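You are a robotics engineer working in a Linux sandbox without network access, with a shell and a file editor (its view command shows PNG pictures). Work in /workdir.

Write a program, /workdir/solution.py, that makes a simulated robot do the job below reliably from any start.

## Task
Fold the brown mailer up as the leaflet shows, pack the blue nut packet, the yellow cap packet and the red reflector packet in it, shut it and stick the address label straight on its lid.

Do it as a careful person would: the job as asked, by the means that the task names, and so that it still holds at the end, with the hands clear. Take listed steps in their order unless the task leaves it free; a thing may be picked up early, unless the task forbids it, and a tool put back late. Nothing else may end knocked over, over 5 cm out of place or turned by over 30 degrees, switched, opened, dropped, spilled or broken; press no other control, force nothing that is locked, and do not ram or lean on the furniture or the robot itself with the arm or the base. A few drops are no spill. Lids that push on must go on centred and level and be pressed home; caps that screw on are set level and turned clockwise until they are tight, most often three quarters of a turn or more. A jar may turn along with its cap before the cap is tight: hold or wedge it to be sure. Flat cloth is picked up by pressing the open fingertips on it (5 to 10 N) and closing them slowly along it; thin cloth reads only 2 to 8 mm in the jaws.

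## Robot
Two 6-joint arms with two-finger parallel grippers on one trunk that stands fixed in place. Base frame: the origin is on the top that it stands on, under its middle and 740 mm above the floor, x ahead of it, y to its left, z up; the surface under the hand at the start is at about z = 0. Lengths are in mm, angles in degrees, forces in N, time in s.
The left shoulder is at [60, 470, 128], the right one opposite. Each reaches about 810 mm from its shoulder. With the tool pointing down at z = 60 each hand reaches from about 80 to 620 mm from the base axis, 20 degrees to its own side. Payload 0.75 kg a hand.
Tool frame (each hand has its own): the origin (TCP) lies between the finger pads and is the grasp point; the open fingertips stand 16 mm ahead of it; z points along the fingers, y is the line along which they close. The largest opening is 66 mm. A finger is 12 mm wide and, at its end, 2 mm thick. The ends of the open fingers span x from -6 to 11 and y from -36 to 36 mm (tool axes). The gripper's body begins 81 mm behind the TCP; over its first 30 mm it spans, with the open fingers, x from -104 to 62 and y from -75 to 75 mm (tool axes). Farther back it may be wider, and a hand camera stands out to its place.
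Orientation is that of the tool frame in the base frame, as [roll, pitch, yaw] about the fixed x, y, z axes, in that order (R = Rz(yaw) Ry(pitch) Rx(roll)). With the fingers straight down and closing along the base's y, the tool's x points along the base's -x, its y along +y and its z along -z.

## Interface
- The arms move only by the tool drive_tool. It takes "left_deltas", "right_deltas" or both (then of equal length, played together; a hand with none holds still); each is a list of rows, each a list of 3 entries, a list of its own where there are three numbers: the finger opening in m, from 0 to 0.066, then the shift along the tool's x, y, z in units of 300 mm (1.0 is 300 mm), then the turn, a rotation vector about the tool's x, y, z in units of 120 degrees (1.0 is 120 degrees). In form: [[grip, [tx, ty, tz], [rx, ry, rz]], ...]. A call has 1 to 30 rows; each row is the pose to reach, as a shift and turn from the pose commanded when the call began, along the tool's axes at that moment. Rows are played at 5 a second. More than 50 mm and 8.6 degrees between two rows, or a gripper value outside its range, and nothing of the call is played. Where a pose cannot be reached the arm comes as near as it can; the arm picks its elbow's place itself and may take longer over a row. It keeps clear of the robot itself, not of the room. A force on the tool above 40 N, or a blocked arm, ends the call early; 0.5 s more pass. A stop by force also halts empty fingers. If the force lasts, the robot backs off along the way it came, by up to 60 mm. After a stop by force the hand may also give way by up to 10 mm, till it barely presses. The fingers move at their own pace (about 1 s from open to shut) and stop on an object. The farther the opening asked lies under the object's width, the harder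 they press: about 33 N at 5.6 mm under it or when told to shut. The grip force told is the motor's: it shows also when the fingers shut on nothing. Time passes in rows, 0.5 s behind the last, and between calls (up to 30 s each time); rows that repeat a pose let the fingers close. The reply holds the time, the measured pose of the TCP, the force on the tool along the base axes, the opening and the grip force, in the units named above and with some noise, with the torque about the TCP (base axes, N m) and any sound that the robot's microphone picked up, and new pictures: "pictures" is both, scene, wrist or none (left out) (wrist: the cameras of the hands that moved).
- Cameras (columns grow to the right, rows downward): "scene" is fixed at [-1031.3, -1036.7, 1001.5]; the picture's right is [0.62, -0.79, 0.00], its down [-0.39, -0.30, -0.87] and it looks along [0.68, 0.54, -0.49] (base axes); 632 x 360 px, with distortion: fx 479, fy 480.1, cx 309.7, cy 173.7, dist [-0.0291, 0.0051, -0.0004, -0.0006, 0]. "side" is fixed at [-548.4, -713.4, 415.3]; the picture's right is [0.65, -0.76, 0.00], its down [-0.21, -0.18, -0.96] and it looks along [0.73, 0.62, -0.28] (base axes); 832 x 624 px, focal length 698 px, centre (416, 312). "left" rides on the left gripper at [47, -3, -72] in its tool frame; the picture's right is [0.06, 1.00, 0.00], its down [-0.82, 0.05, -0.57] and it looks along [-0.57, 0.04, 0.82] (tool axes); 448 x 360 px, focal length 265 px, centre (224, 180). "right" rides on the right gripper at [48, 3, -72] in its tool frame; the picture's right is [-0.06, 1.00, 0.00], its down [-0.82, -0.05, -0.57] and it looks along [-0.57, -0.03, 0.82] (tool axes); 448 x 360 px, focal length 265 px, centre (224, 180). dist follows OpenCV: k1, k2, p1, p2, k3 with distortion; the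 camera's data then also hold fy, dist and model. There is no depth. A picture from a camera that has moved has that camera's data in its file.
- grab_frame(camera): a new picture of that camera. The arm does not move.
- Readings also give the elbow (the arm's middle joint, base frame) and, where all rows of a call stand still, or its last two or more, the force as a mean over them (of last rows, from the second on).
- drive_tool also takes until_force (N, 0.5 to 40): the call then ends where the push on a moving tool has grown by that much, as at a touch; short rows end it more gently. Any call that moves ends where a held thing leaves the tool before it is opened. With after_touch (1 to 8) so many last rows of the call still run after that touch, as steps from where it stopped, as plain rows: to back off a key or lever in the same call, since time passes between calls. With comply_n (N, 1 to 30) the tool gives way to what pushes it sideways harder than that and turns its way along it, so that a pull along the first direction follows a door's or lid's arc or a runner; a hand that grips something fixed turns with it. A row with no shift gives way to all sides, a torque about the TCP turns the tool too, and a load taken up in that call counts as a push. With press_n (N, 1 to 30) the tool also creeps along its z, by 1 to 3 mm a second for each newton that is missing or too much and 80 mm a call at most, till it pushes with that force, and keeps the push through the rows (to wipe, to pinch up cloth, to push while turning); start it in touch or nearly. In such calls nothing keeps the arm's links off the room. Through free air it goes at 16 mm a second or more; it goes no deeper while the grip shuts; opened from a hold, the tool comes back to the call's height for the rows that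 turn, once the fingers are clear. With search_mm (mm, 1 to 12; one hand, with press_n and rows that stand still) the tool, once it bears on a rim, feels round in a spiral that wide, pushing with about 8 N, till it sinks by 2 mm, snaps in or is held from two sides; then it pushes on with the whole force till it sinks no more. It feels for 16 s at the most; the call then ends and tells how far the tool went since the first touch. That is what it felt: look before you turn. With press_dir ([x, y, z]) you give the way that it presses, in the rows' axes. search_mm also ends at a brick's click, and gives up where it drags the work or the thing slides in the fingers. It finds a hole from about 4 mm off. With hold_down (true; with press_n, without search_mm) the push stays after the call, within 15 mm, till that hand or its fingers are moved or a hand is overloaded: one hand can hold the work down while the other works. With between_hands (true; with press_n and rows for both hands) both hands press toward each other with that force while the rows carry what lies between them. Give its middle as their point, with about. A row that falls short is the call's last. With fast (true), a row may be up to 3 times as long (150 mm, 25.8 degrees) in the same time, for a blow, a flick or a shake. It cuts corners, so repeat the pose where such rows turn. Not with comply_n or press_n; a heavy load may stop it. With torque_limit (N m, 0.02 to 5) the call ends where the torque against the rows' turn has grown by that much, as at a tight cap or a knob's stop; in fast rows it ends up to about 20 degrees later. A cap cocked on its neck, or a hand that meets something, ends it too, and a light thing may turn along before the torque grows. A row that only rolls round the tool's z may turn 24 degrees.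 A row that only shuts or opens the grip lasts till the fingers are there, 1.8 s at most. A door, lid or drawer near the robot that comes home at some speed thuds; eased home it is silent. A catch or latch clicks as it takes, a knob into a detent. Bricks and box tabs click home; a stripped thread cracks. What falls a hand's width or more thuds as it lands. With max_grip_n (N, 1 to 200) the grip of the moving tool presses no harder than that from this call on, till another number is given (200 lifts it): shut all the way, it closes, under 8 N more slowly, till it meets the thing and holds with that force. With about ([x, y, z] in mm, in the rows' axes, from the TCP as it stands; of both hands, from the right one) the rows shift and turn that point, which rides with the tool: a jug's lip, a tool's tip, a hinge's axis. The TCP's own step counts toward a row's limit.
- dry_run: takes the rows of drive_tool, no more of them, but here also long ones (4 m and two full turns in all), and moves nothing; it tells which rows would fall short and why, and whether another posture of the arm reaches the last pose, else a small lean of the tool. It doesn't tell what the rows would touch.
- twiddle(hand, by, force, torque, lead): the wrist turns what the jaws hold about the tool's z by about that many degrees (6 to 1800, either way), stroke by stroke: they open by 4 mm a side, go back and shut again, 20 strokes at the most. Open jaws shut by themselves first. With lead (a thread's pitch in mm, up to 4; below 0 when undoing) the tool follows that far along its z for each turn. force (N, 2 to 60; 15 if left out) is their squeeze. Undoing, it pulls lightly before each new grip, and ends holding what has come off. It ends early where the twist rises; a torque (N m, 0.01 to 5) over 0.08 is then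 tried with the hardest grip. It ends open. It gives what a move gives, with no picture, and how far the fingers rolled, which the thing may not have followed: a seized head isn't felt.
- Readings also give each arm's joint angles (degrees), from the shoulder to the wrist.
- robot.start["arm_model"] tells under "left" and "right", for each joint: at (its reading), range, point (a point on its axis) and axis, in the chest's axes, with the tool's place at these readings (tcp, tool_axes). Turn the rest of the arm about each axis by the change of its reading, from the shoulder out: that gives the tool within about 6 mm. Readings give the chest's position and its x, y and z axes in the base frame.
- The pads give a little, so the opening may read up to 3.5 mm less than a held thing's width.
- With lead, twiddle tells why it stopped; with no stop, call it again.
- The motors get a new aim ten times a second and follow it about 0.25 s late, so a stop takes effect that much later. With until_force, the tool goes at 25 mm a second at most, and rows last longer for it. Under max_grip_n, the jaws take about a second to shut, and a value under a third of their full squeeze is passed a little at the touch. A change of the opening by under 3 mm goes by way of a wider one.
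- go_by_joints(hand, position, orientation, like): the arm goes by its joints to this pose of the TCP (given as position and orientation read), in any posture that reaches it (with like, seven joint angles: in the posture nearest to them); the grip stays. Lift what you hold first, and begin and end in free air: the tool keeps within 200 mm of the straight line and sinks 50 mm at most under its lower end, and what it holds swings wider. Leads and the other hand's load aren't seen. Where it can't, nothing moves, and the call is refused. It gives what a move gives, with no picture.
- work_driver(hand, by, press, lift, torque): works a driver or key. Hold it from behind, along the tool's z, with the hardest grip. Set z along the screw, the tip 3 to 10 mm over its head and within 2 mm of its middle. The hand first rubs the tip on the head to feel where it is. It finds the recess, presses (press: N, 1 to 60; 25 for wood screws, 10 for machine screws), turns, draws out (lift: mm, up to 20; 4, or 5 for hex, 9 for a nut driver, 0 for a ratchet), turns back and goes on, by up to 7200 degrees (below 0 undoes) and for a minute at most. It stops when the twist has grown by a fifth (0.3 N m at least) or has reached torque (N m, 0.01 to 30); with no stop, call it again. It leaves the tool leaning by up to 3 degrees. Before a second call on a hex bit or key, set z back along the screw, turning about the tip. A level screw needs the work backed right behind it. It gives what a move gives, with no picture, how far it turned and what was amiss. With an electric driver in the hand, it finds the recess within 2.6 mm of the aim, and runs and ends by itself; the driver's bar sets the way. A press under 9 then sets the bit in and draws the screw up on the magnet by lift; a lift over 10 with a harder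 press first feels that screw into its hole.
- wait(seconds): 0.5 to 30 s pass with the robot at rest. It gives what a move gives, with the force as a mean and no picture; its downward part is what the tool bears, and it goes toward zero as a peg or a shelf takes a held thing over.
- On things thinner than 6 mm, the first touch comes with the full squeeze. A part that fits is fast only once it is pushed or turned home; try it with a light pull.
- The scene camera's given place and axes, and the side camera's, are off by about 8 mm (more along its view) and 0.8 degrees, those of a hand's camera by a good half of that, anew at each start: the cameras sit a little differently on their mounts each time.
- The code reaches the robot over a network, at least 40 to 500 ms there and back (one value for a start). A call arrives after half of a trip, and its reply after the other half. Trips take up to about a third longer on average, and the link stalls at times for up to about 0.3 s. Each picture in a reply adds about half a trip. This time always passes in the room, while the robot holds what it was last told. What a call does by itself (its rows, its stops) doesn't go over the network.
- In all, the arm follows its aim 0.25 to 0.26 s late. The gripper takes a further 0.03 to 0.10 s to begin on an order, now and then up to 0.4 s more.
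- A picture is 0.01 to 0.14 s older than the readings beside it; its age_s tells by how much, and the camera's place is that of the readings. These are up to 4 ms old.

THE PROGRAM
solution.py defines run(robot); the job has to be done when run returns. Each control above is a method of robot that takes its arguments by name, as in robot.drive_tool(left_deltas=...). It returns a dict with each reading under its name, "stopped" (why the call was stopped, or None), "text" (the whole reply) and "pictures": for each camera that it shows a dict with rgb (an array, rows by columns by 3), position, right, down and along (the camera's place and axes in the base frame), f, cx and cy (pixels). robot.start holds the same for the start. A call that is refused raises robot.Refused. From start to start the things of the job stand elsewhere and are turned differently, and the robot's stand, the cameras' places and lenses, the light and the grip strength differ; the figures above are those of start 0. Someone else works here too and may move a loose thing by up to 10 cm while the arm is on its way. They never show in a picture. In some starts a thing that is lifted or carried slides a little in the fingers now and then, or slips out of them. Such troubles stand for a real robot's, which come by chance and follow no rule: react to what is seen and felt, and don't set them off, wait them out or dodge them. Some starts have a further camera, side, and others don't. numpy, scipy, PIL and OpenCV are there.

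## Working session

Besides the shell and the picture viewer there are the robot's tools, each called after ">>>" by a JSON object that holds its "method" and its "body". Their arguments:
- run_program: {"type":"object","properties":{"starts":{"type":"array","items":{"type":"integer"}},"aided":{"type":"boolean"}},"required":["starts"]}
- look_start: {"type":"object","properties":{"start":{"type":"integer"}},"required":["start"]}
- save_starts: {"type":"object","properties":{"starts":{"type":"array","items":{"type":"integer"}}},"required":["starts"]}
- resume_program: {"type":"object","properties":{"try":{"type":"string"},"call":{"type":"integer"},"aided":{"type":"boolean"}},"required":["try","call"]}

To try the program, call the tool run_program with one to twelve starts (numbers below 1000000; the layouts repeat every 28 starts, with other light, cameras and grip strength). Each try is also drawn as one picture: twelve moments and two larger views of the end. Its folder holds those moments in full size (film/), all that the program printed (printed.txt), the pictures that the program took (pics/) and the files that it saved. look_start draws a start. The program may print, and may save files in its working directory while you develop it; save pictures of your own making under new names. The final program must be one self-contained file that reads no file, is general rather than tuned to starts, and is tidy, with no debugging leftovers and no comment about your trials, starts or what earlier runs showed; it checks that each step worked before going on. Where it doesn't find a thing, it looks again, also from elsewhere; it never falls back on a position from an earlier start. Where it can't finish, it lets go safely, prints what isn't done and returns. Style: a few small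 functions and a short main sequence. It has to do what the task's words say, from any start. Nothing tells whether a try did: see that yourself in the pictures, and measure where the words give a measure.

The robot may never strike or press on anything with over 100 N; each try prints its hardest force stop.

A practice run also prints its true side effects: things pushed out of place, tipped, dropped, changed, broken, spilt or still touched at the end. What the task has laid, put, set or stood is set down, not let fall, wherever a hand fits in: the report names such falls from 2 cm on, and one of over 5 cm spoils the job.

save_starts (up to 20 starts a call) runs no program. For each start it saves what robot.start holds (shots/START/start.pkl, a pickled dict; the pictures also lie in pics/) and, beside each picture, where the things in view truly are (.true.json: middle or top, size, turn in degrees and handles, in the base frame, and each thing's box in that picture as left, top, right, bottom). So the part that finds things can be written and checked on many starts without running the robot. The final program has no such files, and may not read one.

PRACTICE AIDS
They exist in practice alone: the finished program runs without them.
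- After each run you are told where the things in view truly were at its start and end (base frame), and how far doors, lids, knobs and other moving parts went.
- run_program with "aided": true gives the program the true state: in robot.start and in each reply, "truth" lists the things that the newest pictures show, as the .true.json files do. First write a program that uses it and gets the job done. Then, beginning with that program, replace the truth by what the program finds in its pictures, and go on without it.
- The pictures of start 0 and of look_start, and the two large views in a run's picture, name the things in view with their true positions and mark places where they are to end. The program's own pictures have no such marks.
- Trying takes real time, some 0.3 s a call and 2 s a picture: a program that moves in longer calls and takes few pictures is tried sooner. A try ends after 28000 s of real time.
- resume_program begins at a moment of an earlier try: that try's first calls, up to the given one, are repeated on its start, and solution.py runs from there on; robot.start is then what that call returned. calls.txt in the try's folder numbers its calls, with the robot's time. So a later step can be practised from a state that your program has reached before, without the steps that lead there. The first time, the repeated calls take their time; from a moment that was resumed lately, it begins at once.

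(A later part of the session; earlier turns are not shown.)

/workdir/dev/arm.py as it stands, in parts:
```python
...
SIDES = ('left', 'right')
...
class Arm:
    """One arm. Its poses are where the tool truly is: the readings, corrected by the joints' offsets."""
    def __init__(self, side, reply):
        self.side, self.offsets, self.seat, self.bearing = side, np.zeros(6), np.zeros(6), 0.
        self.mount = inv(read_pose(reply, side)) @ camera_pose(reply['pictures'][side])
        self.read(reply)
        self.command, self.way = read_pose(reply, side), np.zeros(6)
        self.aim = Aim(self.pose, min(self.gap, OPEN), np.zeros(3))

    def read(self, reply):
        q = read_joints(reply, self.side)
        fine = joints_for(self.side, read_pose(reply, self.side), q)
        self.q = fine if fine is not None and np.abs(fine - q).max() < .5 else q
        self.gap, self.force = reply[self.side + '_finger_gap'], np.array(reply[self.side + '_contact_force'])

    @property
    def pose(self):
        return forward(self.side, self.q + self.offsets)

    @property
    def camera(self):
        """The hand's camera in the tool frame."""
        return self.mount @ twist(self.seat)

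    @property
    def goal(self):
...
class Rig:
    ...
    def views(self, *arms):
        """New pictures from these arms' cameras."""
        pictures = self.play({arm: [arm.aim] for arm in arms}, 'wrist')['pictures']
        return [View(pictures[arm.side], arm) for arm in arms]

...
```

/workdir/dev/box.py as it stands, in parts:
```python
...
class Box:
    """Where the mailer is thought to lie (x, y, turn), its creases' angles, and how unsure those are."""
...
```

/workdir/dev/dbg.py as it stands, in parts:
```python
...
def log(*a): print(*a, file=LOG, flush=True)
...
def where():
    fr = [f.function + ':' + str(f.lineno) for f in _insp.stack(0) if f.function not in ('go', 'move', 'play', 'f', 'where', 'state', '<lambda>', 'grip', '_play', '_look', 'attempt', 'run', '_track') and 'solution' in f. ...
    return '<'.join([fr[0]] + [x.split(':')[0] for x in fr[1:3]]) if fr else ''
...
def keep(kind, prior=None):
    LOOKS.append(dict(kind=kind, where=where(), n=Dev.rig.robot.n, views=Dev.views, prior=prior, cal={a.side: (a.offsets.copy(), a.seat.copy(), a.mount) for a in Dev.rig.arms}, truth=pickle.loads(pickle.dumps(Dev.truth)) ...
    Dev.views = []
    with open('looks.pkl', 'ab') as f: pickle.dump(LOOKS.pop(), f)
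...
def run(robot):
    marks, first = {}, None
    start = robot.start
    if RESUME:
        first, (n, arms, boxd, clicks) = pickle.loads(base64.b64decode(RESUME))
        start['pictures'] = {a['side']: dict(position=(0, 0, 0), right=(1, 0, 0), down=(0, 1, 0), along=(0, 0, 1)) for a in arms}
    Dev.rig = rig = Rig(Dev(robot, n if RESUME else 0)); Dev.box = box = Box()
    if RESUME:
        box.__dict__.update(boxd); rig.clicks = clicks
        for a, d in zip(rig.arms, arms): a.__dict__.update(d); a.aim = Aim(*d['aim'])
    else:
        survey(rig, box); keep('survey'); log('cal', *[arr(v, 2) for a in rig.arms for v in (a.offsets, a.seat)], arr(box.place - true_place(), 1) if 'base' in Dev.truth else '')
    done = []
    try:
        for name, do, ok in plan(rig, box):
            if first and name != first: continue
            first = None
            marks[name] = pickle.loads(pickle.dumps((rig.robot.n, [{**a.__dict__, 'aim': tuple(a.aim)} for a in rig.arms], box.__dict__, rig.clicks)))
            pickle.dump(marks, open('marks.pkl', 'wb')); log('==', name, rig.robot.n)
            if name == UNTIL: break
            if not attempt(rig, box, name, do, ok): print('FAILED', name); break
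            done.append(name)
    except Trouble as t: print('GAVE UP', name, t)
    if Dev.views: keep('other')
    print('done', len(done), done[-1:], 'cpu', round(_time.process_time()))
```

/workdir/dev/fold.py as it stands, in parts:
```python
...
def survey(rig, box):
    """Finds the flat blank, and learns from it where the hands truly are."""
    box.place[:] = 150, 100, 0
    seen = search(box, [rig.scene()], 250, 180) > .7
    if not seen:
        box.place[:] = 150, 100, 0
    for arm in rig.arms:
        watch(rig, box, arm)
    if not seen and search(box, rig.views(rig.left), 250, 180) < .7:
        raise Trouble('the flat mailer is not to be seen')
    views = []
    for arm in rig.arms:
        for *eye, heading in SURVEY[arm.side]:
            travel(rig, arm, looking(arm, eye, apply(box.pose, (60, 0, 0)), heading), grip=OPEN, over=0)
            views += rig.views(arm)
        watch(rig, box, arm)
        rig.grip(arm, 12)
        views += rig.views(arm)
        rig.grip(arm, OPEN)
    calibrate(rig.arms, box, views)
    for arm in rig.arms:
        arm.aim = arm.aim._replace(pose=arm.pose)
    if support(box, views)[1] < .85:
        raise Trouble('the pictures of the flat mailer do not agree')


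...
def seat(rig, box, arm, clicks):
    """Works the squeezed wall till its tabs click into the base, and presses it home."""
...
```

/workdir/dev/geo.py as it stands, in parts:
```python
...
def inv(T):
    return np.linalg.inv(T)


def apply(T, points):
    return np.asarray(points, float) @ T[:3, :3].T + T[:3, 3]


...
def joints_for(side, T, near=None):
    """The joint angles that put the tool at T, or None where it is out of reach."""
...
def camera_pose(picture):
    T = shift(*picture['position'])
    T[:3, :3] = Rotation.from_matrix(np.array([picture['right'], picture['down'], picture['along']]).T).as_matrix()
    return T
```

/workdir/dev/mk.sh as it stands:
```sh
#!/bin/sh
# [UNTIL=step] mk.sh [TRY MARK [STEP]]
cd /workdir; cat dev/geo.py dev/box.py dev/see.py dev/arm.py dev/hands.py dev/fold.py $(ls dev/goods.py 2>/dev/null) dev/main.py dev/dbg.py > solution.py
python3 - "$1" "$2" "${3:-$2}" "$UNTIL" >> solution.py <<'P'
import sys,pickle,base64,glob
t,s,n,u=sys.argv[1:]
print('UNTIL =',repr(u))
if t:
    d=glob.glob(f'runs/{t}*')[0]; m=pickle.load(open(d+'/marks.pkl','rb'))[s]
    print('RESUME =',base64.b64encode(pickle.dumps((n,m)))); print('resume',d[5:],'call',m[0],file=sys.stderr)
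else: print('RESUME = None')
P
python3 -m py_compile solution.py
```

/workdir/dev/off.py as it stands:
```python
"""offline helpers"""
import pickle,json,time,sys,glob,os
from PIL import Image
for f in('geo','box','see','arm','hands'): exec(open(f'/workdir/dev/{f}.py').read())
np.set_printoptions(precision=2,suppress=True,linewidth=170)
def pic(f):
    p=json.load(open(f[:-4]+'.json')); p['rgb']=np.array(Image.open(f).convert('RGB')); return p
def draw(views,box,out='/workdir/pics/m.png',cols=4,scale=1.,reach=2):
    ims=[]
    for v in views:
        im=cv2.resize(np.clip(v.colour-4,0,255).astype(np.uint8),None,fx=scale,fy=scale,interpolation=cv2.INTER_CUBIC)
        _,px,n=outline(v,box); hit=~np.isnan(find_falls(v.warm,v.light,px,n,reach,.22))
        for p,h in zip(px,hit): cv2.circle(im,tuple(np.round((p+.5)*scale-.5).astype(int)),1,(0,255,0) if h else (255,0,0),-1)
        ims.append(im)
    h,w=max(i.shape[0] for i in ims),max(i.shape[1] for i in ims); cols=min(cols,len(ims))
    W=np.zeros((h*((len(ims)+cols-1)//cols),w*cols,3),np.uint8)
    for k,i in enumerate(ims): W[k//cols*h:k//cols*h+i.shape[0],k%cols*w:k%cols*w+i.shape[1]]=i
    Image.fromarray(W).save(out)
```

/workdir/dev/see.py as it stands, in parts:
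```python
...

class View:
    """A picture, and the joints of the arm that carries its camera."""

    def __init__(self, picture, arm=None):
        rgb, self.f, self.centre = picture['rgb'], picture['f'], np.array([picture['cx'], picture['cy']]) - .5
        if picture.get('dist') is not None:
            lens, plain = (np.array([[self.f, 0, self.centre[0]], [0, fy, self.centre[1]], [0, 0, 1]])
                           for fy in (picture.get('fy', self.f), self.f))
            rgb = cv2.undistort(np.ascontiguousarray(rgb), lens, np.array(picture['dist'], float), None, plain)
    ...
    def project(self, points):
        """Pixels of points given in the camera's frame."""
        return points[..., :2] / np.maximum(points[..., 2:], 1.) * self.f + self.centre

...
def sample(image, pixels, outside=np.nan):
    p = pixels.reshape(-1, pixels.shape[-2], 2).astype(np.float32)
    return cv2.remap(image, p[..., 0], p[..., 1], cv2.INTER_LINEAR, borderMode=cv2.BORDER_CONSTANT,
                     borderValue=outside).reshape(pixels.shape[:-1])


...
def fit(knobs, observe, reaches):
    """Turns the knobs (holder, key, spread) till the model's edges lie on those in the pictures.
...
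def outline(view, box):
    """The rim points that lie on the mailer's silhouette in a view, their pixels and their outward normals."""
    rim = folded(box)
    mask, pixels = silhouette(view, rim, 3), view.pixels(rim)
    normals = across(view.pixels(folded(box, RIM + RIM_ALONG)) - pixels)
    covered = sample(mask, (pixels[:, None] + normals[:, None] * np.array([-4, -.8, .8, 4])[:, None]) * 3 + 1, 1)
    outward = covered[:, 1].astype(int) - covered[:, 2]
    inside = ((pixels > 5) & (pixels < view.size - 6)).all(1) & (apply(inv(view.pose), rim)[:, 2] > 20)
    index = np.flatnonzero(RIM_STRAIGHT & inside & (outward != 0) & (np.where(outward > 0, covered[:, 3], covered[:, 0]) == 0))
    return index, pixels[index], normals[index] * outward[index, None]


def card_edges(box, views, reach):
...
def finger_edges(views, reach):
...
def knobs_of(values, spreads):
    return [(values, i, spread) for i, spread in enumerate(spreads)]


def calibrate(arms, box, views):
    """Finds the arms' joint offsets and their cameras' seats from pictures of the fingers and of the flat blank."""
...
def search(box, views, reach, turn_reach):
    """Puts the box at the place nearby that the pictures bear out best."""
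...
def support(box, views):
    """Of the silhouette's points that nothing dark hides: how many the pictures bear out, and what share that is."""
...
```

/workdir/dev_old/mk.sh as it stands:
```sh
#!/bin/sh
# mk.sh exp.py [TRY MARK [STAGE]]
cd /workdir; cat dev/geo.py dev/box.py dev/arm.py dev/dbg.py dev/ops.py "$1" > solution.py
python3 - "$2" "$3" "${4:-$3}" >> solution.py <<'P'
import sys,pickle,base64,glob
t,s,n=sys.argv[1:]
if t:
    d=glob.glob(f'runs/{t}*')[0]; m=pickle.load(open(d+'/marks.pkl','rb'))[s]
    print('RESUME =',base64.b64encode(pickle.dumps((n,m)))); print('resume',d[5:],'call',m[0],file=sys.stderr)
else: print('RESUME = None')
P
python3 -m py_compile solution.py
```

```bash
cd /workdir; python3 - <<'E'
import re
s=open('dev/see.py').read()
a=s.index("class View:"); b=s.index("    @property\n    def pose(self):\n        return forward")
s=s[:a]+'''def white_of(picture):
    """A camera's colour cast, from what is bright and nearly grey in its picture."""
    colour = picture['rgb'].reshape(-1, 3) + 4.
    light = colour.mean(1)
    tint = colour / light[:, None]
    grey = (light > .5 * np.percentile(light, 95)) & (colour.max(1) < 250) & (np.ptp(tint, axis=1) < .25)
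    return np.median(tint[grey], 0) if grey.sum() > 500 else np.ones(3)


class View:
    """A picture, and the joints of the arm that carries its camera."""

    def __init__(self, picture, arm=None):
        rgb, self.f, self.centre = picture['rgb'], picture['f'], np.array([picture['cx'], picture['cy']]) - .5
        if picture.get('dist') is not None:
            lens, plain = (np.array([[self.f, 0, self.centre[0]], [0, fy, self.centre[1]], [0, 0, 1]])
                           for fy in (picture.get('fy', self.f), self.f))
            rgb = cv2.undistort(np.ascontiguousarray(rgb), lens, np.array(picture['dist'], float), None, plain)
        self.arm, self.given, self.size = arm, camera_pose(picture), np.array(rgb.shape[1::-1])
        self.q, self.gap = (arm.q, arm.gap) if arm else (None, None)
        white = (arm.white if arm else white_of(picture)).astype(np.float32)
        self.colour = (cv2.GaussianBlur(rgb.astype(np.float32), (0, 0), .7) + 4) / white
        self.warm = np.log(self.colour[..., 0] / self.colour[..., 2])
        self.light = self.colour.mean(2) / np.percentile(self.colour.mean(2), 95)
        brown = (self.warm > np.maximum(.48 - .6 * self.light, .22)) & (self.light > .12)
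        self.card = np.where(brown, 1, np.where(self.light > .42, -1, 0)).astype(np.float32)
        self.open = self.unhidden() if arm else np.ones_like(self.card)
        self.card *= self.open

    def unhidden(self):
        """The mask of what the hand's own fingers leave to be seen."""
        mask = np.ones(self.card.shape, np.float32)
        finger = np.array([(x, y + self.gap / 2, z) for xs, ys, z in (((-2, 9), (-.5, 3), 17), ((-25, 28), (4, 31), -39), ((-25, 28), (6, 31), -60))
                           for x in xs for y in ys])
        for points in (finger, finger * (1, -1, 1)):
            cv2.fillConvexPoly(mask, cv2.convexHull(self.project(apply(inv(self.arm.camera), points)).astype(np.int32)), 0)
        return mask

'''+s[b:]
s=s.replace("""    inside = ((pixels > 5) & (pixels < view.size - 6)).all(1) & (apply(inv(view.pose), rim)[:, 2] > 20)
""","""    inside = ((pixels > 5) & (pixels < view.size - 6)).all(1) & (apply(inv(view.pose), rim)[:, 2] > 20)
    inside &= sample(view.open, pixels, 0) > .5
""")
open('dev/see.py','w').write(s)
s=open('dev/arm.py').read()
s=s.replace("""        self.read(reply)
        self.command, self.way = read_pose""","""        self.white = white_of(reply['pictures'][side])
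        self.read(reply)
        self.command, self.way = read_pose""")
open('dev/arm.py','w').write(s)
s=open('dev/dbg.py').read()
s=s.replace("dict(position=(0, 0, 0),","dict(rgb=np.zeros((9, 9, 3)), position=(0, 0, 0),").replace("a.seat.copy(), a.mount)","a.seat.copy(), a.mount, a.white)")
s=s.replace("        survey(rig, box); keep('survey');","        try: survey(rig, box)\n        except Trouble as t: print('SURVEY', t); keep('survey'); return\n        keep('survey');")
open('dev/dbg.py','w').write(s)
E
cat > dev/t.py <<'E'
exec(open('/workdir/dev/off.py').read())
S=pickle.load(open('shots/5/start.pkl','rb'))
arms={h:Arm(h,S) for h in SIDES}; views=[]
for f in sorted(glob.glob('runs/047_start5/pics/0[1-5]*.png')):
    h=f.split('_')[-1][:-4]; p=pic(f); a=arms[h]
    a.q=joints_for(h,camera_pose(p)@inv(a.mount)); a.gap={'030':11.8,'051':12.8}.get(f.split('/')[-1][:3],65.9); views.append(View(p,a))
box=Box(); box.place[:]=150,100,0; print(search(box,[View(pic('runs/047_start5/pics/001_scene.png'))],250,180),box.place)
t=time.time(); calibrate(list(arms.values()),box,views); print(time.time()-t,box.place,support(box,views))
for a in arms.values(): print(a.offsets,a.seat,a.white)
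print([ '%d/%.2f'%support(box,[v]) for v in views])
for v in views: v.colour=np.where(v.card[...,None]>0,v.colour,np.where(v.card[...,None]<0,v.colour*(.6,.6,1),v.colour*(.5,1,.5)+(v.open[...,None]==0)*40))
draw(views,box)
print([t for t in json.load(open('shots/5/pics/000_scene.true.json'))['things'] if t['name']=='brown mailer'])
for n in range(28):
    S=pickle.load(open(f'shots/{n}/start.pkl','rb')); box=Box(); box.place[:]=150,100,0
    m=[t for f in glob.glob(f'shots/{n}/pics/*.true.json') for t in json.load(open(f))['things'] if t['name']=='brown mailer'][0]
    sh=search(box,[View(S['pictures']['scene'])],250,180); print(n,round(sh,2),(box.place-(*m['centre'][:2],(m['yaw']+180)%180-90)).round(),end='; ')
E
python3 dev/t.py
```

```text
0.8258426966292135 [ 15.25 178.55  -6.28]
1.722590446472168 [ 60.71 177.74  -6.23] (np.int64(2168), np.float64(0.926891834117144))
[ 0.04 -0.13  0.35  2.99 -0.26 -0.55] [-1.07 -2.53 -1.96 -0.2   0.57  0.29] [1.06 1.   0.94]
[ 0.82  0.71 -0.2  -1.7  -2.03 -2.82] [ 3.89 -0.03  0.03  0.16 -0.33 -0.11] [1. 1. 1.]
['162/0.94', '265/0.91', '194/0.83', '264/0.98', '104/0.79', '171/0.93', '236/0.99', '222/0.97', '141/0.92', '293/0.96', '116/0.90']
[{'name': 'brown mailer', 'centre': [56.0, 177.0, 2.0], 'size': [196.0, 113.0, 3.0], 'yaw': -97.0, 'tilt': 0, 'foot_top_z': [0.0, 3.0], 'box': [218, 175, 280, 231]}]
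0 0.99 [13. 24. -1.]; 1 1.0 [10.  7. -0.]; 2 0.99 [-17.  -4.  -0.]; 3 1.0 [-10.  14.   0.]; 4 0.97 [19. 18.  1.]; 5 0.82 [-41.   1.   1.]; 6 1.0 [-7. -2.  1.]; 7 0.89 [15. -1. -0.]; 8 0.93 [ 20. -18.   1.]; 9 0.97 [ 4. -5. -0.]; 10 0.97 [-5.  2. -1.]; 11 0.94 [4. 5. 1.]; 12 0.91 [ -2. -12.   0.]; 13 1.0 [22. 12.  0.]; 14 0.87 [ 3. 13. -0.]; 15 0.91 [ 5.  4. -1.]; 16 0.96 [-2. -1.  1.]; 17 1.0 [-14.  -4.   0.]; 18 1.0 [  8. -15.   1.]; 19 1.0 [-5. 10.  1.]; 20 0.9 [ 4. 14. -0.]; 21 1.0 [ -3. -16.   1.]; 22 0.98 [15. 19. -0.]; 23 0.91 [ 2. 18. -1.]; 24 0.89 [ 5. -0. -0.]; 25 0.95 [  7. -16.   0.]; 26 0.96 [33. 11. -1.]; 27 0.98 [23. -8. -0.]; 
```

View /workdir/pics/m.png

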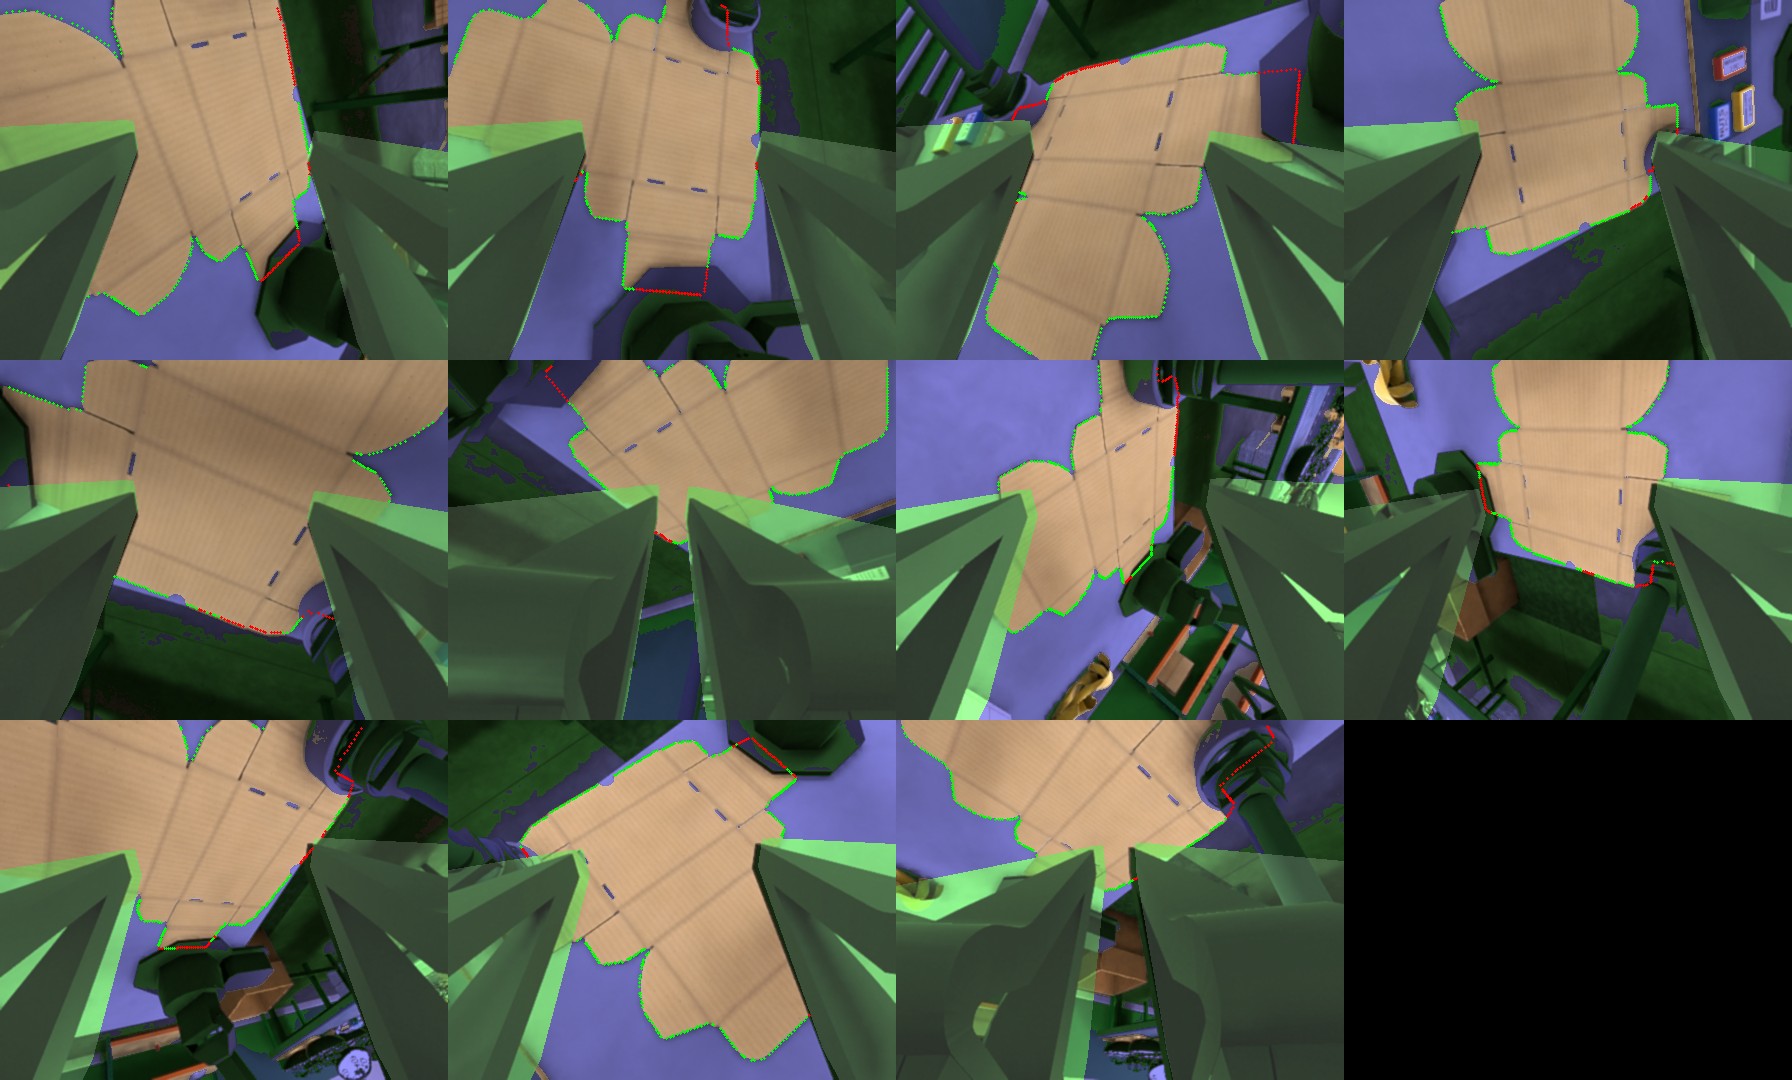

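```bash
cd /workdir; python3 - <<'E'
s=open('dev/see.py').read()
a=s.index("        finger = np.array([(x, y + self.gap"); b=s.index("        for points in (finger,")
s=s[:a]+"        finger = FINGER + (0, self.gap / 2, 0)\n"+s[b:]
s=s.replace("def white_of(","FINGER = np.array([(-2, -.5, 17), (9, -.5, 17), (9, 3.5, 17), (-25, 4, -39), (28, 4, -39), (26, 14, -39), (8, 31, -39), (-25, 6, -60), (10, 31, -60)])\n\n\ndef white_of(")
open('dev/see.py','w').write(s)
E
cat > dev/t.py <<'E'
exec(open('/workdir/dev/off.py').read())
S=pickle.load(open('shots/5/start.pkl','rb'))
def load():
    arms={h:Arm(h,S) for h in SIDES}; views=[]
    for f in sorted(glob.glob('runs/047_start5/pics/0[1-5]*.png')):
        h=f.split('_')[-1][:-4]; p=pic(f); a=arms[h]
        a.q=joints_for(h,camera_pose(p)@inv(a.mount)); a.gap={'030':11.8,'051':12.8}.get(f.split('/')[-1][:3],65.9); views.append(View(p,a))
    return arms,views
for use in (SIDES,SIDES[:1],SIDES[1:]):
  for fixed in (0,1):
    arms,views=load(); views=[v for v in views if v.arm.side in use]; A=[arms[h] for h in use]
    box=Box(); box.place[:]=56,177,-7
    calibrate(A,box,views)
    if fixed:
        box.place[:]=56,177,-7
        def observe(reach):
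            card, fingers = card_edges(box, views, reach), finger_edges(views, 3)
            return lambda: np.r_[card(), fingers() * (2 + reach / 2) / 3]
        for a in A: a.offsets[:]=0; a.seat[3:]=0
        fit([k for a in A for k in knobs_of(a.seat,(4,4,4,.5,.5,.5))+knobs_of(a.offsets,(.6,.6,.6,2,2,2))]+knobs_of(box.place,(.3,.3,.3)),observe,(40,30,20,12,6,3,3))
    r=card_edges(box,views,3)(); print(use,fixed,box.place,len(r),np.median(np.abs(r)).round(3),r.std().round(3),r.mean().round(3))
    for a in A: print('   ',a.offsets,a.seat)
print({k:S[k] for k in S if 'chest' in k}); print(S['arm_model']['left'])
E
python3 dev/t.py
```

```text
('left', 'right') 0 [ 60.91 177.74  -6.22] 2331 0.336 0.975 -0.127
    [ 0.07 -0.12  0.34  2.99 -0.26 -0.52] [-1.08 -2.53 -1.96 -0.2   0.57  0.29]
    [ 0.8   0.7  -0.19 -1.7  -2.03 -2.85] [ 3.91 -0.03  0.03  0.16 -0.34 -0.11]
('left', 'right') 1 [ 56.14 177.14  -6.77] 2327 0.402 1.09 -0.118
    [-0.78 -0.19  0.43  2.92 -0.3  -0.78] [-0.95 -2.51 -1.9  -0.18  0.51  0.26]
    [ 1.17  0.37  0.18 -1.74 -2.11 -1.93] [ 3.39 -0.02  0.06  0.16 -0.05 -0.08]
('left',) 0 [ 60.1  177.92  -6.37] 1261 0.313 1.002 -0.2
    [-0.08 -0.12  0.35  3.   -0.25 -0.53] [-1.07 -2.53 -1.99 -0.21  0.57  0.29]
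('left',) 1 [ 56.05 177.18  -7.02] 1262 0.35 1.019 -0.228
    [-0.84 -0.13  0.37  2.94 -0.29 -0.6 ] [-1.07 -2.52 -1.9  -0.18  0.57  0.28]
('right',) 0 [ 68.66 176.14  -6.95] 1053 0.376 0.931 0.031
    [ 0.12  0.57 -0.05 -1.78 -1.96 -2.72] [ 3.86 -0.11 -0.02  0.09 -0.31 -0.12]
('right',) 1 [ 56.06 176.98  -6.61] 1060 0.425 1.098 0.016
    [ 1.19  0.41  0.15 -1.74 -2.09 -2.04] [ 3.45 -0.03  0.04  0.15 -0.08 -0.09]
{'chest position': [0.2, 0.1, 127.9], 'chest axes': [[1.0, 0.0004, 0.0], [-0.0004, 1.0, 0.0], [0.0, 0.0, 1.0]]}
{'at': [63.15, 34.31, 0.0, 40.51, 0.04, 106.17, 62.83], 'range': [[-175.0, 175.0], [-104.0, 70.0], [0.0, 0.0], [2.0, 178.0], [-175.0, 175.0], [-105.0, 126.0], [-175.0, 175.0]], 'point': [[60.0, 470.0, -48.0], [60.0, 470.0, 0.0], [60.0, 470.0, 0.0], [158.6, 275.2, 214.3], [245.8, 103.0, 266.6], [289.3, 16.9, 292.8], [288.5, 18.5, 188.0]], 'axis': [[0.0, 0.0, -1.0], [0.8922, 0.4516, 0.0], [0.0, 0.0, 0.0], [0.8922, 0.4516, 0.0], [-0.4359, 0.8611, -0.2617], [0.8923, 0.4514, -0.0008], [0.0085, -0.0151, 0.9999]], 'slides': [False, False, False, False, False, False, False], 'tcp': [287.7, 19.9, 93.1], 'tool_axes': [[-1.0, 0.005, 0.0078], [0.0051, 0.9999, 0.0151], [-0.0077, 0.0151, -0.9999]]}
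```

```bash
cd /workdir; sed -i 's/if support(box, views)\[1\] < .85:/if support(box, views)[1] < .8:/' dev/fold.py; UNTIL='right wall' sh dev/mk.sh; UNTIL='right wall' python3 dev/dry.py 5 | tail -15
```

```text
lever:829<prise:855<front_wall:878 L:f-/table=-1@5
bear:696<lever:830<prise:855 L:f-/table=-1@5 L:f+/table=0@5
lever:832<prise:855<front_wall:878 L:f-/table=-1@5
front_wall:883 box:left_inner/lbase=-3@5 box:right_front_ear/foot=-16@5 box:right_outer/foot=-3@5 box:right_top/foot=-3@5 box:right_inner/foot=-3@5
lever:829<prise:855<back_wall:901 L:f+/table=0@5
lever:832<prise:855<back_wall:901 L:f+/table=0@5
travel:688<fold_flap:958<ears:973 R:cam/feeder=-9@5
fold_flap:959<ears:973 R:cam/feeder=4@5 R:rail/block=9@5
calls 90 sim s 259 pics 29
```

>>> {"method": "run_program", "body": {"starts": [5,11,3,8], "aided": true}}

```text
start 5: the program ran to its end; ended at 213 s after 74 calls; force stops 0; side effects: none; picture: runs/048_start5/film.png
truly, at the start (base frame, mm): brown mailer middle [56.0, 177.0, 2.0], turned -97.0 degrees; blue nut packet middle [20.0, -139.0, 20.0], turned -1.0 degrees; brown mailer inside top [60.0, 176.0, 3.0], turned -97.0 degrees; yellow cap packet middle [27.0, -218.0, 20.0], turned 3.0 degrees; red reflector packet middle [121.0, -177.0, 20.0], turned -87.0 degrees; address label middle [219.0, -175.0, 87.0], turned -89.0 degrees; brown mailer right lid wing middle [213.0, 48.0, 2.0], turned to 0.0 degrees (shut 90.0, open 0.0); brown mailer tuck flap middle [305.0, 146.0, 2.0], turned to -0.0 degrees (shut 90.0, open 0.0); label feeder middle [262.0, -174.0, 49.0], turned -89.0 degrees; brown mailer lid middle [225.0, 156.0, 2.0], turned to -0.0 degrees (shut 90.0, open 0.0); brown mailer right back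 ear middle [125.0, 47.0, 2.0], turned to 0.0 degrees (shut 90.0, open 0.0); mailer leaflet middle [510.0, 162.0, 133.0], turned -98.0 degrees; brown mailer back wall middle [141.0, 166.0, 2.0], turned to -0.0 degrees (shut 90.0, open 0.0); spares board middle [151.0, -176.0, 6.0], turned -89.0 degrees; brown mailer left lid wing middle [239.0, 264.0, 2.0], turned to 0.0 degrees (shut 90.0, open 0.0); brown mailer right outer wall middle [40.0, 49.0, 2.0], turned to -0.0 degrees (shut 90.0, open 0.0)
truly, at the end (base frame, mm): brown mailer middle [119.0, 166.0, 2.0], turned -101.0 degrees; blue nut packet middle [20.0, -139.0, 20.0], turned -1.0 degrees; brown mailer inside top [123.0, 165.0, 3.0], turned -101.0 degrees; yellow cap packet middle [27.0, -218.0, 20.0], turned 3.0 degrees; red reflector packet middle [121.0, -177.0, 20.0], turned -87.0 degrees; address label middle [219.0, -175.0, 87.0], turned -89.0 degrees; brown mailer left inner wall middle [156.0, 355.0, 2.0], turned to 0.0 degrees (shut 90.0, open 0.0); brown mailer left wall top middle [150.0, 324.0, 2.0], turned to 0.0 degrees (shut 90.0, open 0.0); brown mailer left outer wall middle [144.0, 292.0, 2.0], turned to 0.3 degrees (shut 90.0, open 0.0); brown mailer left back ear middle [225.0, 267.0, 2.0], turned to 1.1 degrees (shut 90.0, open 0.0); brown mailer right back ear middle [178.0, 32.0, 2.0], turned to 1.2 degrees (shut 90.0, open 0.0); brown mailer right wall top middle [87.0, 8.0, 2.0], turned to 0.0 degrees (shut 90.0, open 0.0); brown mailer right inner wall middle [81.0, -23.0, 2.0], turned to 0.0 degrees (shut 90.0, open 0.0); brown mailer right outer wall middle [94.0, 40.0, 2.0], turned to 0.1 degrees (shut 90.0, open 0.0); brown mailer left front ear middle [61.0, 300.0, 12.0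], turned to 0.0 degrees (shut 90.0, open 0.0); brown mailer right lid wing middle [265.0, 26.0, 2.0], turned to 1.3 degrees (shut 90.0, open 0.0)
truly, parts that move: brown mailer right lid wing turns from 90 (shut) to 0 (open) degrees: 0 at the start, 0 to 1.3 on the way, 1.3 at the end; brown mailer tuck flap turns from 90 (shut) to 0 (open) degrees: -0 at the start, -0 to -0 on the way, -0 at the end; brown mailer lid turns from 90 (shut) to 0 (open) degrees: -0 at the start, -0 to -0 on the way, -0 at the end; brown mailer right back ear turns from 90 (shut) to 0 (open) degrees: 0 at the start, 0 to 1.2 on the way, 1.2 at the end; brown mailer back wall turns from 90 (shut) to 0 (open) degrees: -0 at the start, -0.3 to 1 on the way, -0.3 at the end; brown mailer left lid wing turns from 90 (shut) to 0 (open) degrees: 0 at the start, 0 to 0 on the way, 0 at the end; brown mailer right outer wall turns from 90 (shut) to 0 (open) degrees: -0 at the start, -0 to 0.1 on the way, 0.1 at the end; brown mailer left back ear turns from 90 (shut) to 0 (open) degrees: 0 at the start, 0 to 1.1 on the way, 1.1 at the end
STOP 60 front_wall:887 stopped in row 18 (left hand): the held thing left the tool; the commanded pose is now the measured one
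front wall: stopped in row 18 (left hand): the held thing left the tool; the commanded pose is now the measured one
STOP 70 front_wall:887 stopped in row 18 (left hand): the held thing left the tool; the commanded pose is now the measured one
front wall: stopped in row 18 (left hand): the held thing left the tool; the commanded pose is now the measured one
FAILED front wall
done 0 [] cpu 13

start 11: the program crashed; ended at 127 s after 55 calls; force stops 0; side effects: none; picture: runs/048_start11/film.png
truly, at the start (base frame, mm): brown mailer middle [103.0, 177.0, 2.0], turned -128.0 degrees; blue nut packet middle [49.0, -169.0, 20.0], turned -7.0 degrees; brown mailer inside top [106.0, 174.0, 3.0], turned -128.0 degrees; yellow cap packet middle [47.0, -249.0, 20.0], turned -3.0 degrees; red reflector packet middle [145.0, -217.0, 20.0], turned -93.0 degrees; address label middle [243.0, -226.0, 87.0], turned -95.0 degrees; yellow cloth middle [376.0, 582.0, 18.0], its own corners [[260.0, 544.0, 1.0], [351.0, 577.0, 1.0], [494.0, 676.0, 1.0], [387.0, 536.0, 55.0]], 21% lying open; label feeder middle [286.0, -229.0, 49.0], turned -95.0 degrees; brown mailer left inner wall middle [222.0, 328.0, 2.0], turned to 0.0 degrees (shut 90.0, open 0.0); brown mailer left wall top middle [202.0, 303.0, 2.0], turned to 0.0 degrees (shut 90.0, open 0.0); brown mailer left outer wall middle [182.0, 277.0, 2.0], turned to -0.0 degrees (shut 90.0, open 0.0); brown mailer left back ear middle [244.0, 218.0, 2.0], turned to 0.0 degrees (shut 90.0, open 0.0); spares board middle [175.0, -220.0, 6.0], turned -95.0 degrees; mailer leaflet middle [507.0, 129.0, 133.0], turned -99.0 degrees; brown mailer left front ear middle [110.0, 323.0, 2.0], turned to -0.0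 degrees (shut 90.0, open 0.0); brown mailer left lid wing middle [305.0, 156.0, 2.0], turned to 0.0 degrees (shut 90.0, open 0.0)
truly, at the end (base frame, mm): brown mailer middle [104.0, 176.0, 2.0], turned -128.0 degrees; blue nut packet middle [49.0, -169.0, 20.0], turned -7.0 degrees; brown mailer inside top [107.0, 173.0, 3.0], turned -128.0 degrees; yellow cap packet middle [47.0, -249.0, 20.0], turned -3.0 degrees; red reflector packet middle [145.0, -217.0, 20.0], turned -93.0 degrees; address label middle [243.0, -226.0, 87.0], turned -95.0 degrees; brown mailer left front ear middle [112.0, 322.0, 10.0], turned to 0.0 degrees (shut 90.0, open 0.0); brown mailer front wall middle [37.0, 228.0, 11.0], turned to 18.4 degrees (shut 90.0, open 0.0); brown mailer left outer wall middle [183.0, 276.0, 2.0], turned to 0.1 degrees (shut 90.0, open 0.0); brown mailer left wall top middle [203.0, 302.0, 2.0], turned to -0.0 degrees (shut 90.0, open 0.0); brown mailer left inner wall middle [223.0, 328.0, 2.0], turned to -0.0 degrees (shut 90.0, open 0.0); brown mailer right front ear middle [-36.0, 133.0, 10.0], turned to 0.0 degrees (shut 90.0, open 0.0); brown mailer left back ear middle [244.0, 218.0, 2.0], turned to 0.0 degrees (shut 90.0, open 0.0); brown mailer back wall middle [171.0, 123.0, 2.0], turned to -0.0 degrees (shut 90.0, open 0.0); brown mailer right outer wall middle [24.0, 75.0, 2.0], turned to 0.0 degrees (shut 90.0, open 0.0); brown mailer right wall top middle [4.0, 49.0, 2.0], turned to -0.0 degrees (shut 90.0, open 0.0)
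truly, parts that move: brown mailer left inner wall turns from 90 (shut) to 0 (open) degrees: 0 at the start, 0 to 0 on the way, -0 at the end; brown mailer left wall top turns from 90 (shut) to 0 (open) degrees: 0 at the start, 0 to 0 on the way, -0 at the end; brown mailer left outer wall turns from 90 (shut) to 0 (open) degrees: -0 at the start, -0 to 0.1 on the way, 0.1 at the end; brown mailer left back ear turns from 90 (shut) to 0 (open) degrees: 0 at the start, 0 to 0 on the way, 0 at the end; brown mailer left front ear turns from 90 (shut) to 0 (open) degrees: -0 at the start, -0 to -0 on the way, 0 at the end; brown mailer left lid wing turns from 90 (shut) to 0 (open) degrees: 0 at the start, 0 to 0 on the way, 0 at the end; brown mailer front wall turns from 90 (shut) to 0 (open) degrees: 0 at the start, 0 to 43.3 on the way, 18.4 at the end; brown mailer back wall turns from 90 (shut) to 0 (open) degrees: -0 at the start, -0 to -0 on the way, -0 at the end
Traceback (most recent call last):
  File "solution.py", line 1283, in run
    if not attempt(rig, box, name, do, ok): print('FAILED', name); break
           ~~~~~~~^^^^^^^^^^^^^^^^^^^^^^^^
  File "solution.py", line 1190, in attempt
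    do()
    ~~^^
  File "solution.py", line 1175, in <lambda>
    ('front wall', lambda: front_wall(rig, box), bent(68, 'front')),
                           ~~~~~~~~~~^^^^^^^^^^
  File "solution.py", line 880, in front_wall
    pinch(rig, box, arm, local(box, 'front', front=first) @ grasp, 44, 30, 90, check=False)
    ~~~~~^^^^^^^^^^^^^^^^^^^^^^^^^^^^^^^^^^^^^^^^^^^^^^^^^^^^^^^^^^^^^^^^^^^^^^^^^^^^^^^^^^
  File "solution.py", line 772, in pinch
    rig.go(arm, box.pose @ back(pose, run - 8), box.pose @ pose, mm=12)
    ~~~~~~^^^^^^^^^^^^^^^^^^^^^^^^^^^^^^^^^^^^^^^^^^^^^^^^^^^^^^^^^^^^^
  File "solution.py", line 617, in go
    self.move({arm: path or [arm.goal]}, **options)
    ~~~~~~~~~^^^^^^^^^^^^^^^^^^^^^^^^^^^^^^^^^^^^^^
  File "solution.py", line 612, in move
    self.play({arm: arm.track(path, grip, push, mm, degrees) for arm, path in paths.items()}, **options)
    ~~~~~~~~~^^^^^^^^^^^^^^^^^^^^^^^^^^^^^^^^^^^^^^^^^^^^^^^^^^^^^^^^^^^^^^^^^^^^^^^^^^^^^^^^^^^^^^^^^^^
  File "solution.py", line 1235, in _play
    try: return _play0(s, tracks, pictures, **o)
                ~~~~~~^^^^^^^^^^^^^^^^^^^^^^^^^^
  File "solution.py", line 600, in play
    reply = self.take(self.robot.drive_tool(pictures=pictures, **rows, **options))
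                      ~~~~~~~~~~~~~~~~~~~~~^^^^^^^^^^^^^^^^^^^^^^^^^^^^^^^^^^^^^^
  File "solution.py", line 1215, in f
    s.n += 1; r = getattr(s.r, k)(**a); s.note(r)
                  ~~~~~~~~~~~~~~~^^^^^
Refused: row 1 steps farther than a row can; nothing moved

start 3: the program ran to its end; ended at 326 s after 124 calls; force stops 0; side effects: none; picture: runs/048_start3/film.png
truly, at the start (base frame, mm): brown mailer middle [120.0, 162.0, 2.0], turned -72.0 degrees; blue nut packet middle [72.0, -148.0, 20.0], turned -20.0 degrees; brown mailer inside top [124.0, 163.0, 3.0], turned -72.0 degrees; yellow cap packet middle [52.0, -226.0, 20.0], turned -16.0 degrees; red reflector packet middle [155.0, -217.0, 20.0], turned -106.0 degrees; address label middle [248.0, -247.0, 87.0], turned -108.0 degrees; brown mailer right back ear middle [238.0, 74.0, 2.0], turned to 0.0 degrees (shut 90.0, open 0.0); brown mailer right inner wall middle [180.0, -22.0, 2.0], turned to 0.0 degrees (shut 90.0, open 0.0); brown mailer right lid wing middle [317.0, 112.0, 2.0], turned to 0.0 degrees (shut 90.0, open 0.0); brown mailer right wall top middle [170.0, 9.0, 2.0], turned to 0.0 degrees (shut 90.0, open 0.0); brown mailer right outer wall middle [160.0, 40.0, 2.0], turned to -0.0 degrees (shut 90.0, open 0.0); label feeder middle [289.0, -261.0, 49.0], turned -108.0 degrees; brown mailer back wall middle [202.0, 189.0, 2.0], turned to -0.0 degrees (shut 90.0, open 0.0); brown mailer lid middle [283.0, 215.0, 2.0], turned to -0.0 degrees (shut 90.0, open 0.0); brown mailer right front ear middle [77.0, 22.0, 2.0], turned to -0.0 degrees (shut 90.0, open 0.0); spares board middle [183.0, -226.0, 6.0], turned -108.0 degrees
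truly, at the end (base frame, mm): brown mailer middle [218.0, 170.0, 2.0], turned -89.0 degrees; blue nut packet middle [72.0, -148.0, 20.0], turned -20.0 degrees; brown mailer inside top [222.0, 170.0, 3.0], turned -89.0 degrees; yellow cap packet middle [52.0, -226.0, 20.0], turned -16.0 degrees; red reflector packet middle [155.0, -217.0, 20.0], turned -106.0 degrees; address label middle [248.0, -247.0, 87.0], turned -108.0 degrees; brown mailer left lid wing middle [319.0, 281.0, 106.0], turned to 0.6 degrees (shut 90.0, open 0.0); brown mailer tuck flap middle [343.0, 173.0, 182.0], turned to 19.0 degrees (shut 90.0, open 0.0); brown mailer right lid wing middle [325.0, 64.0, 106.0], turned to 0.3 degrees (shut 90.0, open 0.0); brown mailer lid middle [322.0, 173.0, 105.0], turned to 5.9 degrees (shut 90.0, open 0.0); brown mailer right front ear middle [181.0, 72.0, 35.0], turned to 85.9 degrees (shut 90.0, open 0.0); brown mailer right back ear middle [268.0, 74.0, 38.0], turned to 85.4 degrees (shut 90.0, open 0.0); brown mailer left back ear middle [285.0, 292.0, 26.0], turned to -1.1 degrees (shut 90.0, open 0.0); brown mailer left front ear middle [151.0, 288.0, 29.0], turned to -1.1 degrees (shut 90.0, open 0.0); brown mailer right inner wall middle [223.0, -23.0, 2.0], turned to 0.6 degrees (shut 90.0, open 0.0); brown mailer right wall top middle [222.0, 9.0, 2.0], turned to -0.4 degrees (shut 90.0, open 0.0)
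truly, parts that move: brown mailer right back ear turns from 90 (shut) to 0 (open) degrees: 0 at the start, -4.8 to 160.1 on the way, 85.4 at the end; brown mailer right inner wall turns from 90 (shut) to 0 (open) degrees: 0 at the start, 0 to 1.8 on the way, 0.6 at the end; brown mailer right lid wing turns from 90 (shut) to 0 (open) degrees: 0 at the start, 0 to 0.4 on the way, 0.3 at the end; brown mailer right wall top turns from 90 (shut) to 0 (open) degrees: 0 at the start, -1 to 1.1 on the way, -0.4 at the end; brown mailer right outer wall turns from 90 (shut) to 0 (open) degrees: -0 at the start, -2.8 to 0.5 on the way, 0.5 at the end; brown mailer back wall turns from 90 (shut) to 0 (open) degrees: -0 at the start, -0 to 86.1 on the way, 62.7 at the end; brown mailer lid turns from 90 (shut) to 0 (open) degrees: -0 at the start, -0.1 to 19.4 on the way, 5.9 at the end; brown mailer right front ear turns from 90 (shut) to 0 (open) degrees: -0 at the start, -7.1 to 161.8 on the way, 85.9 at the end
done 3 ['right ears'] cpu 10

start 8: the program ran to its end; ended at 200 s after 75 calls; force stops 1, the hardest at 48 N; side effects: none; picture: runs/048_start8/film.png
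truly, at the start (base frame, mm): brown mailer middle [78.0, 177.0, 2.0], turned -108.0 degrees; blue nut packet middle [37.0, -170.0, 20.0], turned -15.0 degrees; brown mailer inside top [82.0, 176.0, 3.0], turned -108.0 degrees; yellow cap packet middle [24.0, -249.0, 20.0], turned -11.0 degrees; red reflector packet middle [126.0, -231.0, 20.0], turned -101.0 degrees; address label middle [221.0, -253.0, 87.0], turned -103.0 degrees; label feeder middle [263.0, -262.0, 49.0], turned -103.0 degrees; yellow cloth middle [376.0, 582.0, 18.0], its own corners [[260.0, 544.0, 1.0], [351.0, 577.0, 1.0], [494.0, 677.0, 1.0], [386.0, 536.0, 55.0]], 21% lying open; spares board middle [155.0, -238.0, 6.0], turned -103.0 degrees; brown mailer left lid wing middle [274.0, 228.0, 2.0], turned to 0.0 degrees (shut 90.0, open 0.0); brown mailer left inner wall middle [137.0, 361.0, 2.0], turned to 0.0 degrees (shut 90.0, open 0.0); brown mailer left back ear middle [195.0, 265.0, 2.0], turned to 0.0 degrees (shut 90.0, open 0.0); brown mailer left wall top middle [127.0, 330.0, 2.0], turned to 0.0 degrees (shut 90.0, open 0.0); mailer leaflet middle [520.0, 124.0, 133.0], turned -92.0 degrees; brown mailer left outer wall middle [117.0, 299.0, 2.0], turned to -0.0 degrees (shut 90.0, open 0.0); brown mailer tuck flap middle [317.0, 100.0, 2.0], turned to -0.0 degrees (shut 90.0, open 0.0)
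truly, at the end (base frame, mm): brown mailer middle [106.0, 195.0, 2.0], turned -80.0 degrees; blue nut packet middle [37.0, -170.0, 20.0], turned -15.0 degrees; brown mailer inside top [110.0, 196.0, 4.0], turned -80.0 degrees; yellow cap packet middle [24.0, -249.0, 20.0], turned -11.0 degrees; red reflector packet middle [126.0, -231.0, 20.0], turned -101.0 degrees; address label middle [221.0, -253.0, 87.0], turned -103.0 degrees; brown mailer left back ear middle [169.0, 328.0, 2.0], turned to 1.2 degrees (shut 90.0, open 0.0); brown mailer left lid wing middle [256.0, 332.0, 2.0], turned to 1.3 degrees (shut 90.0, open 0.0); brown mailer right inner wall middle [139.0, 5.0, 3.0], turned to 0.1 degrees (shut 90.0, open 0.0); brown mailer right wall top middle [133.0, 37.0, 3.0], turned to 0.1 degrees (shut 90.0, open 0.0); brown mailer right front ear middle [52.0, 65.0, 25.0], turned to -12.3 degrees (shut 90.0, open 0.0); brown mailer right outer wall middle [128.0, 69.0, 2.0], turned to -0.0 degrees (shut 90.0, open 0.0); brown mailer right back ear middle [210.0, 92.0, 3.0], turned to 1.2 degrees (shut 90.0, open 0.0); brown mailer left outer wall middle [84.0, 321.0, 2.0], turned to 0.1 degrees (shut 90.0, open 0.0); brown mailer left wall top middle [78.0, 354.0, 2.0], turned to 0.2 degrees (shut 90.0, open 0.0); brown mailer left inner wall middle [73.0, 386.0, 2.0], turned to 0.2 degrees (shut 90.0, open 0.0)
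truly, parts that move: brown mailer left lid wing turns from 90 (shut) to 0 (open) degrees: 0 at the start, 0 to 1.3 on the way, 1.3 at the end; brown mailer left inner wall turns from 90 (shut) to 0 (open) degrees: 0 at the start, 0 to 0.2 on the way, 0.2 at the end; brown mailer left back ear turns from 90 (shut) to 0 (open) degrees: 0 at the start, 0 to 1.4 on the way, 1.2 at the end; brown mailer left wall top turns from 90 (shut) to 0 (open) degrees: 0 at the start, 0 to 0.2 on the way, 0.2 at the end; brown mailer left outer wall turns from 90 (shut) to 0 (open) degrees: -0 at the start, -0 to 0.9 on the way, 0.1 at the end; brown mailer tuck flap turns from 90 (shut) to 0 (open) degrees: -0 at the start, -0 to -0 on the way, -0 at the end; brown mailer left front ear turns from 90 (shut) to 0 (open) degrees: -0 at the start, -0.4 to -0 on the way, -0.4 at the end; brown mailer back wall turns from 90 (shut) to 0 (open) degrees: -0 at the start, -0.2 to 0.9 on the way, 0 at the end
STOP 58 front_wall:887 stopped in row 18 (left hand): the held thing left the tool; the commanded pose is now the measured one
front wall: stopped in row 18 (left hand): the held thing left the tool; the commanded pose is now the measured one
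STOP 71 front_wall:888 stopped in row 3 (left hand): the force on the tool passed its limit at 48 N (the readings are from after the 
front wall: stopped in row 3 (left hand): the force on the tool passed its limit at 48 N (the readings are from after the stop); the commanded pose is now the measured one
FAILED front wall
done 0 [] cpu 10
```

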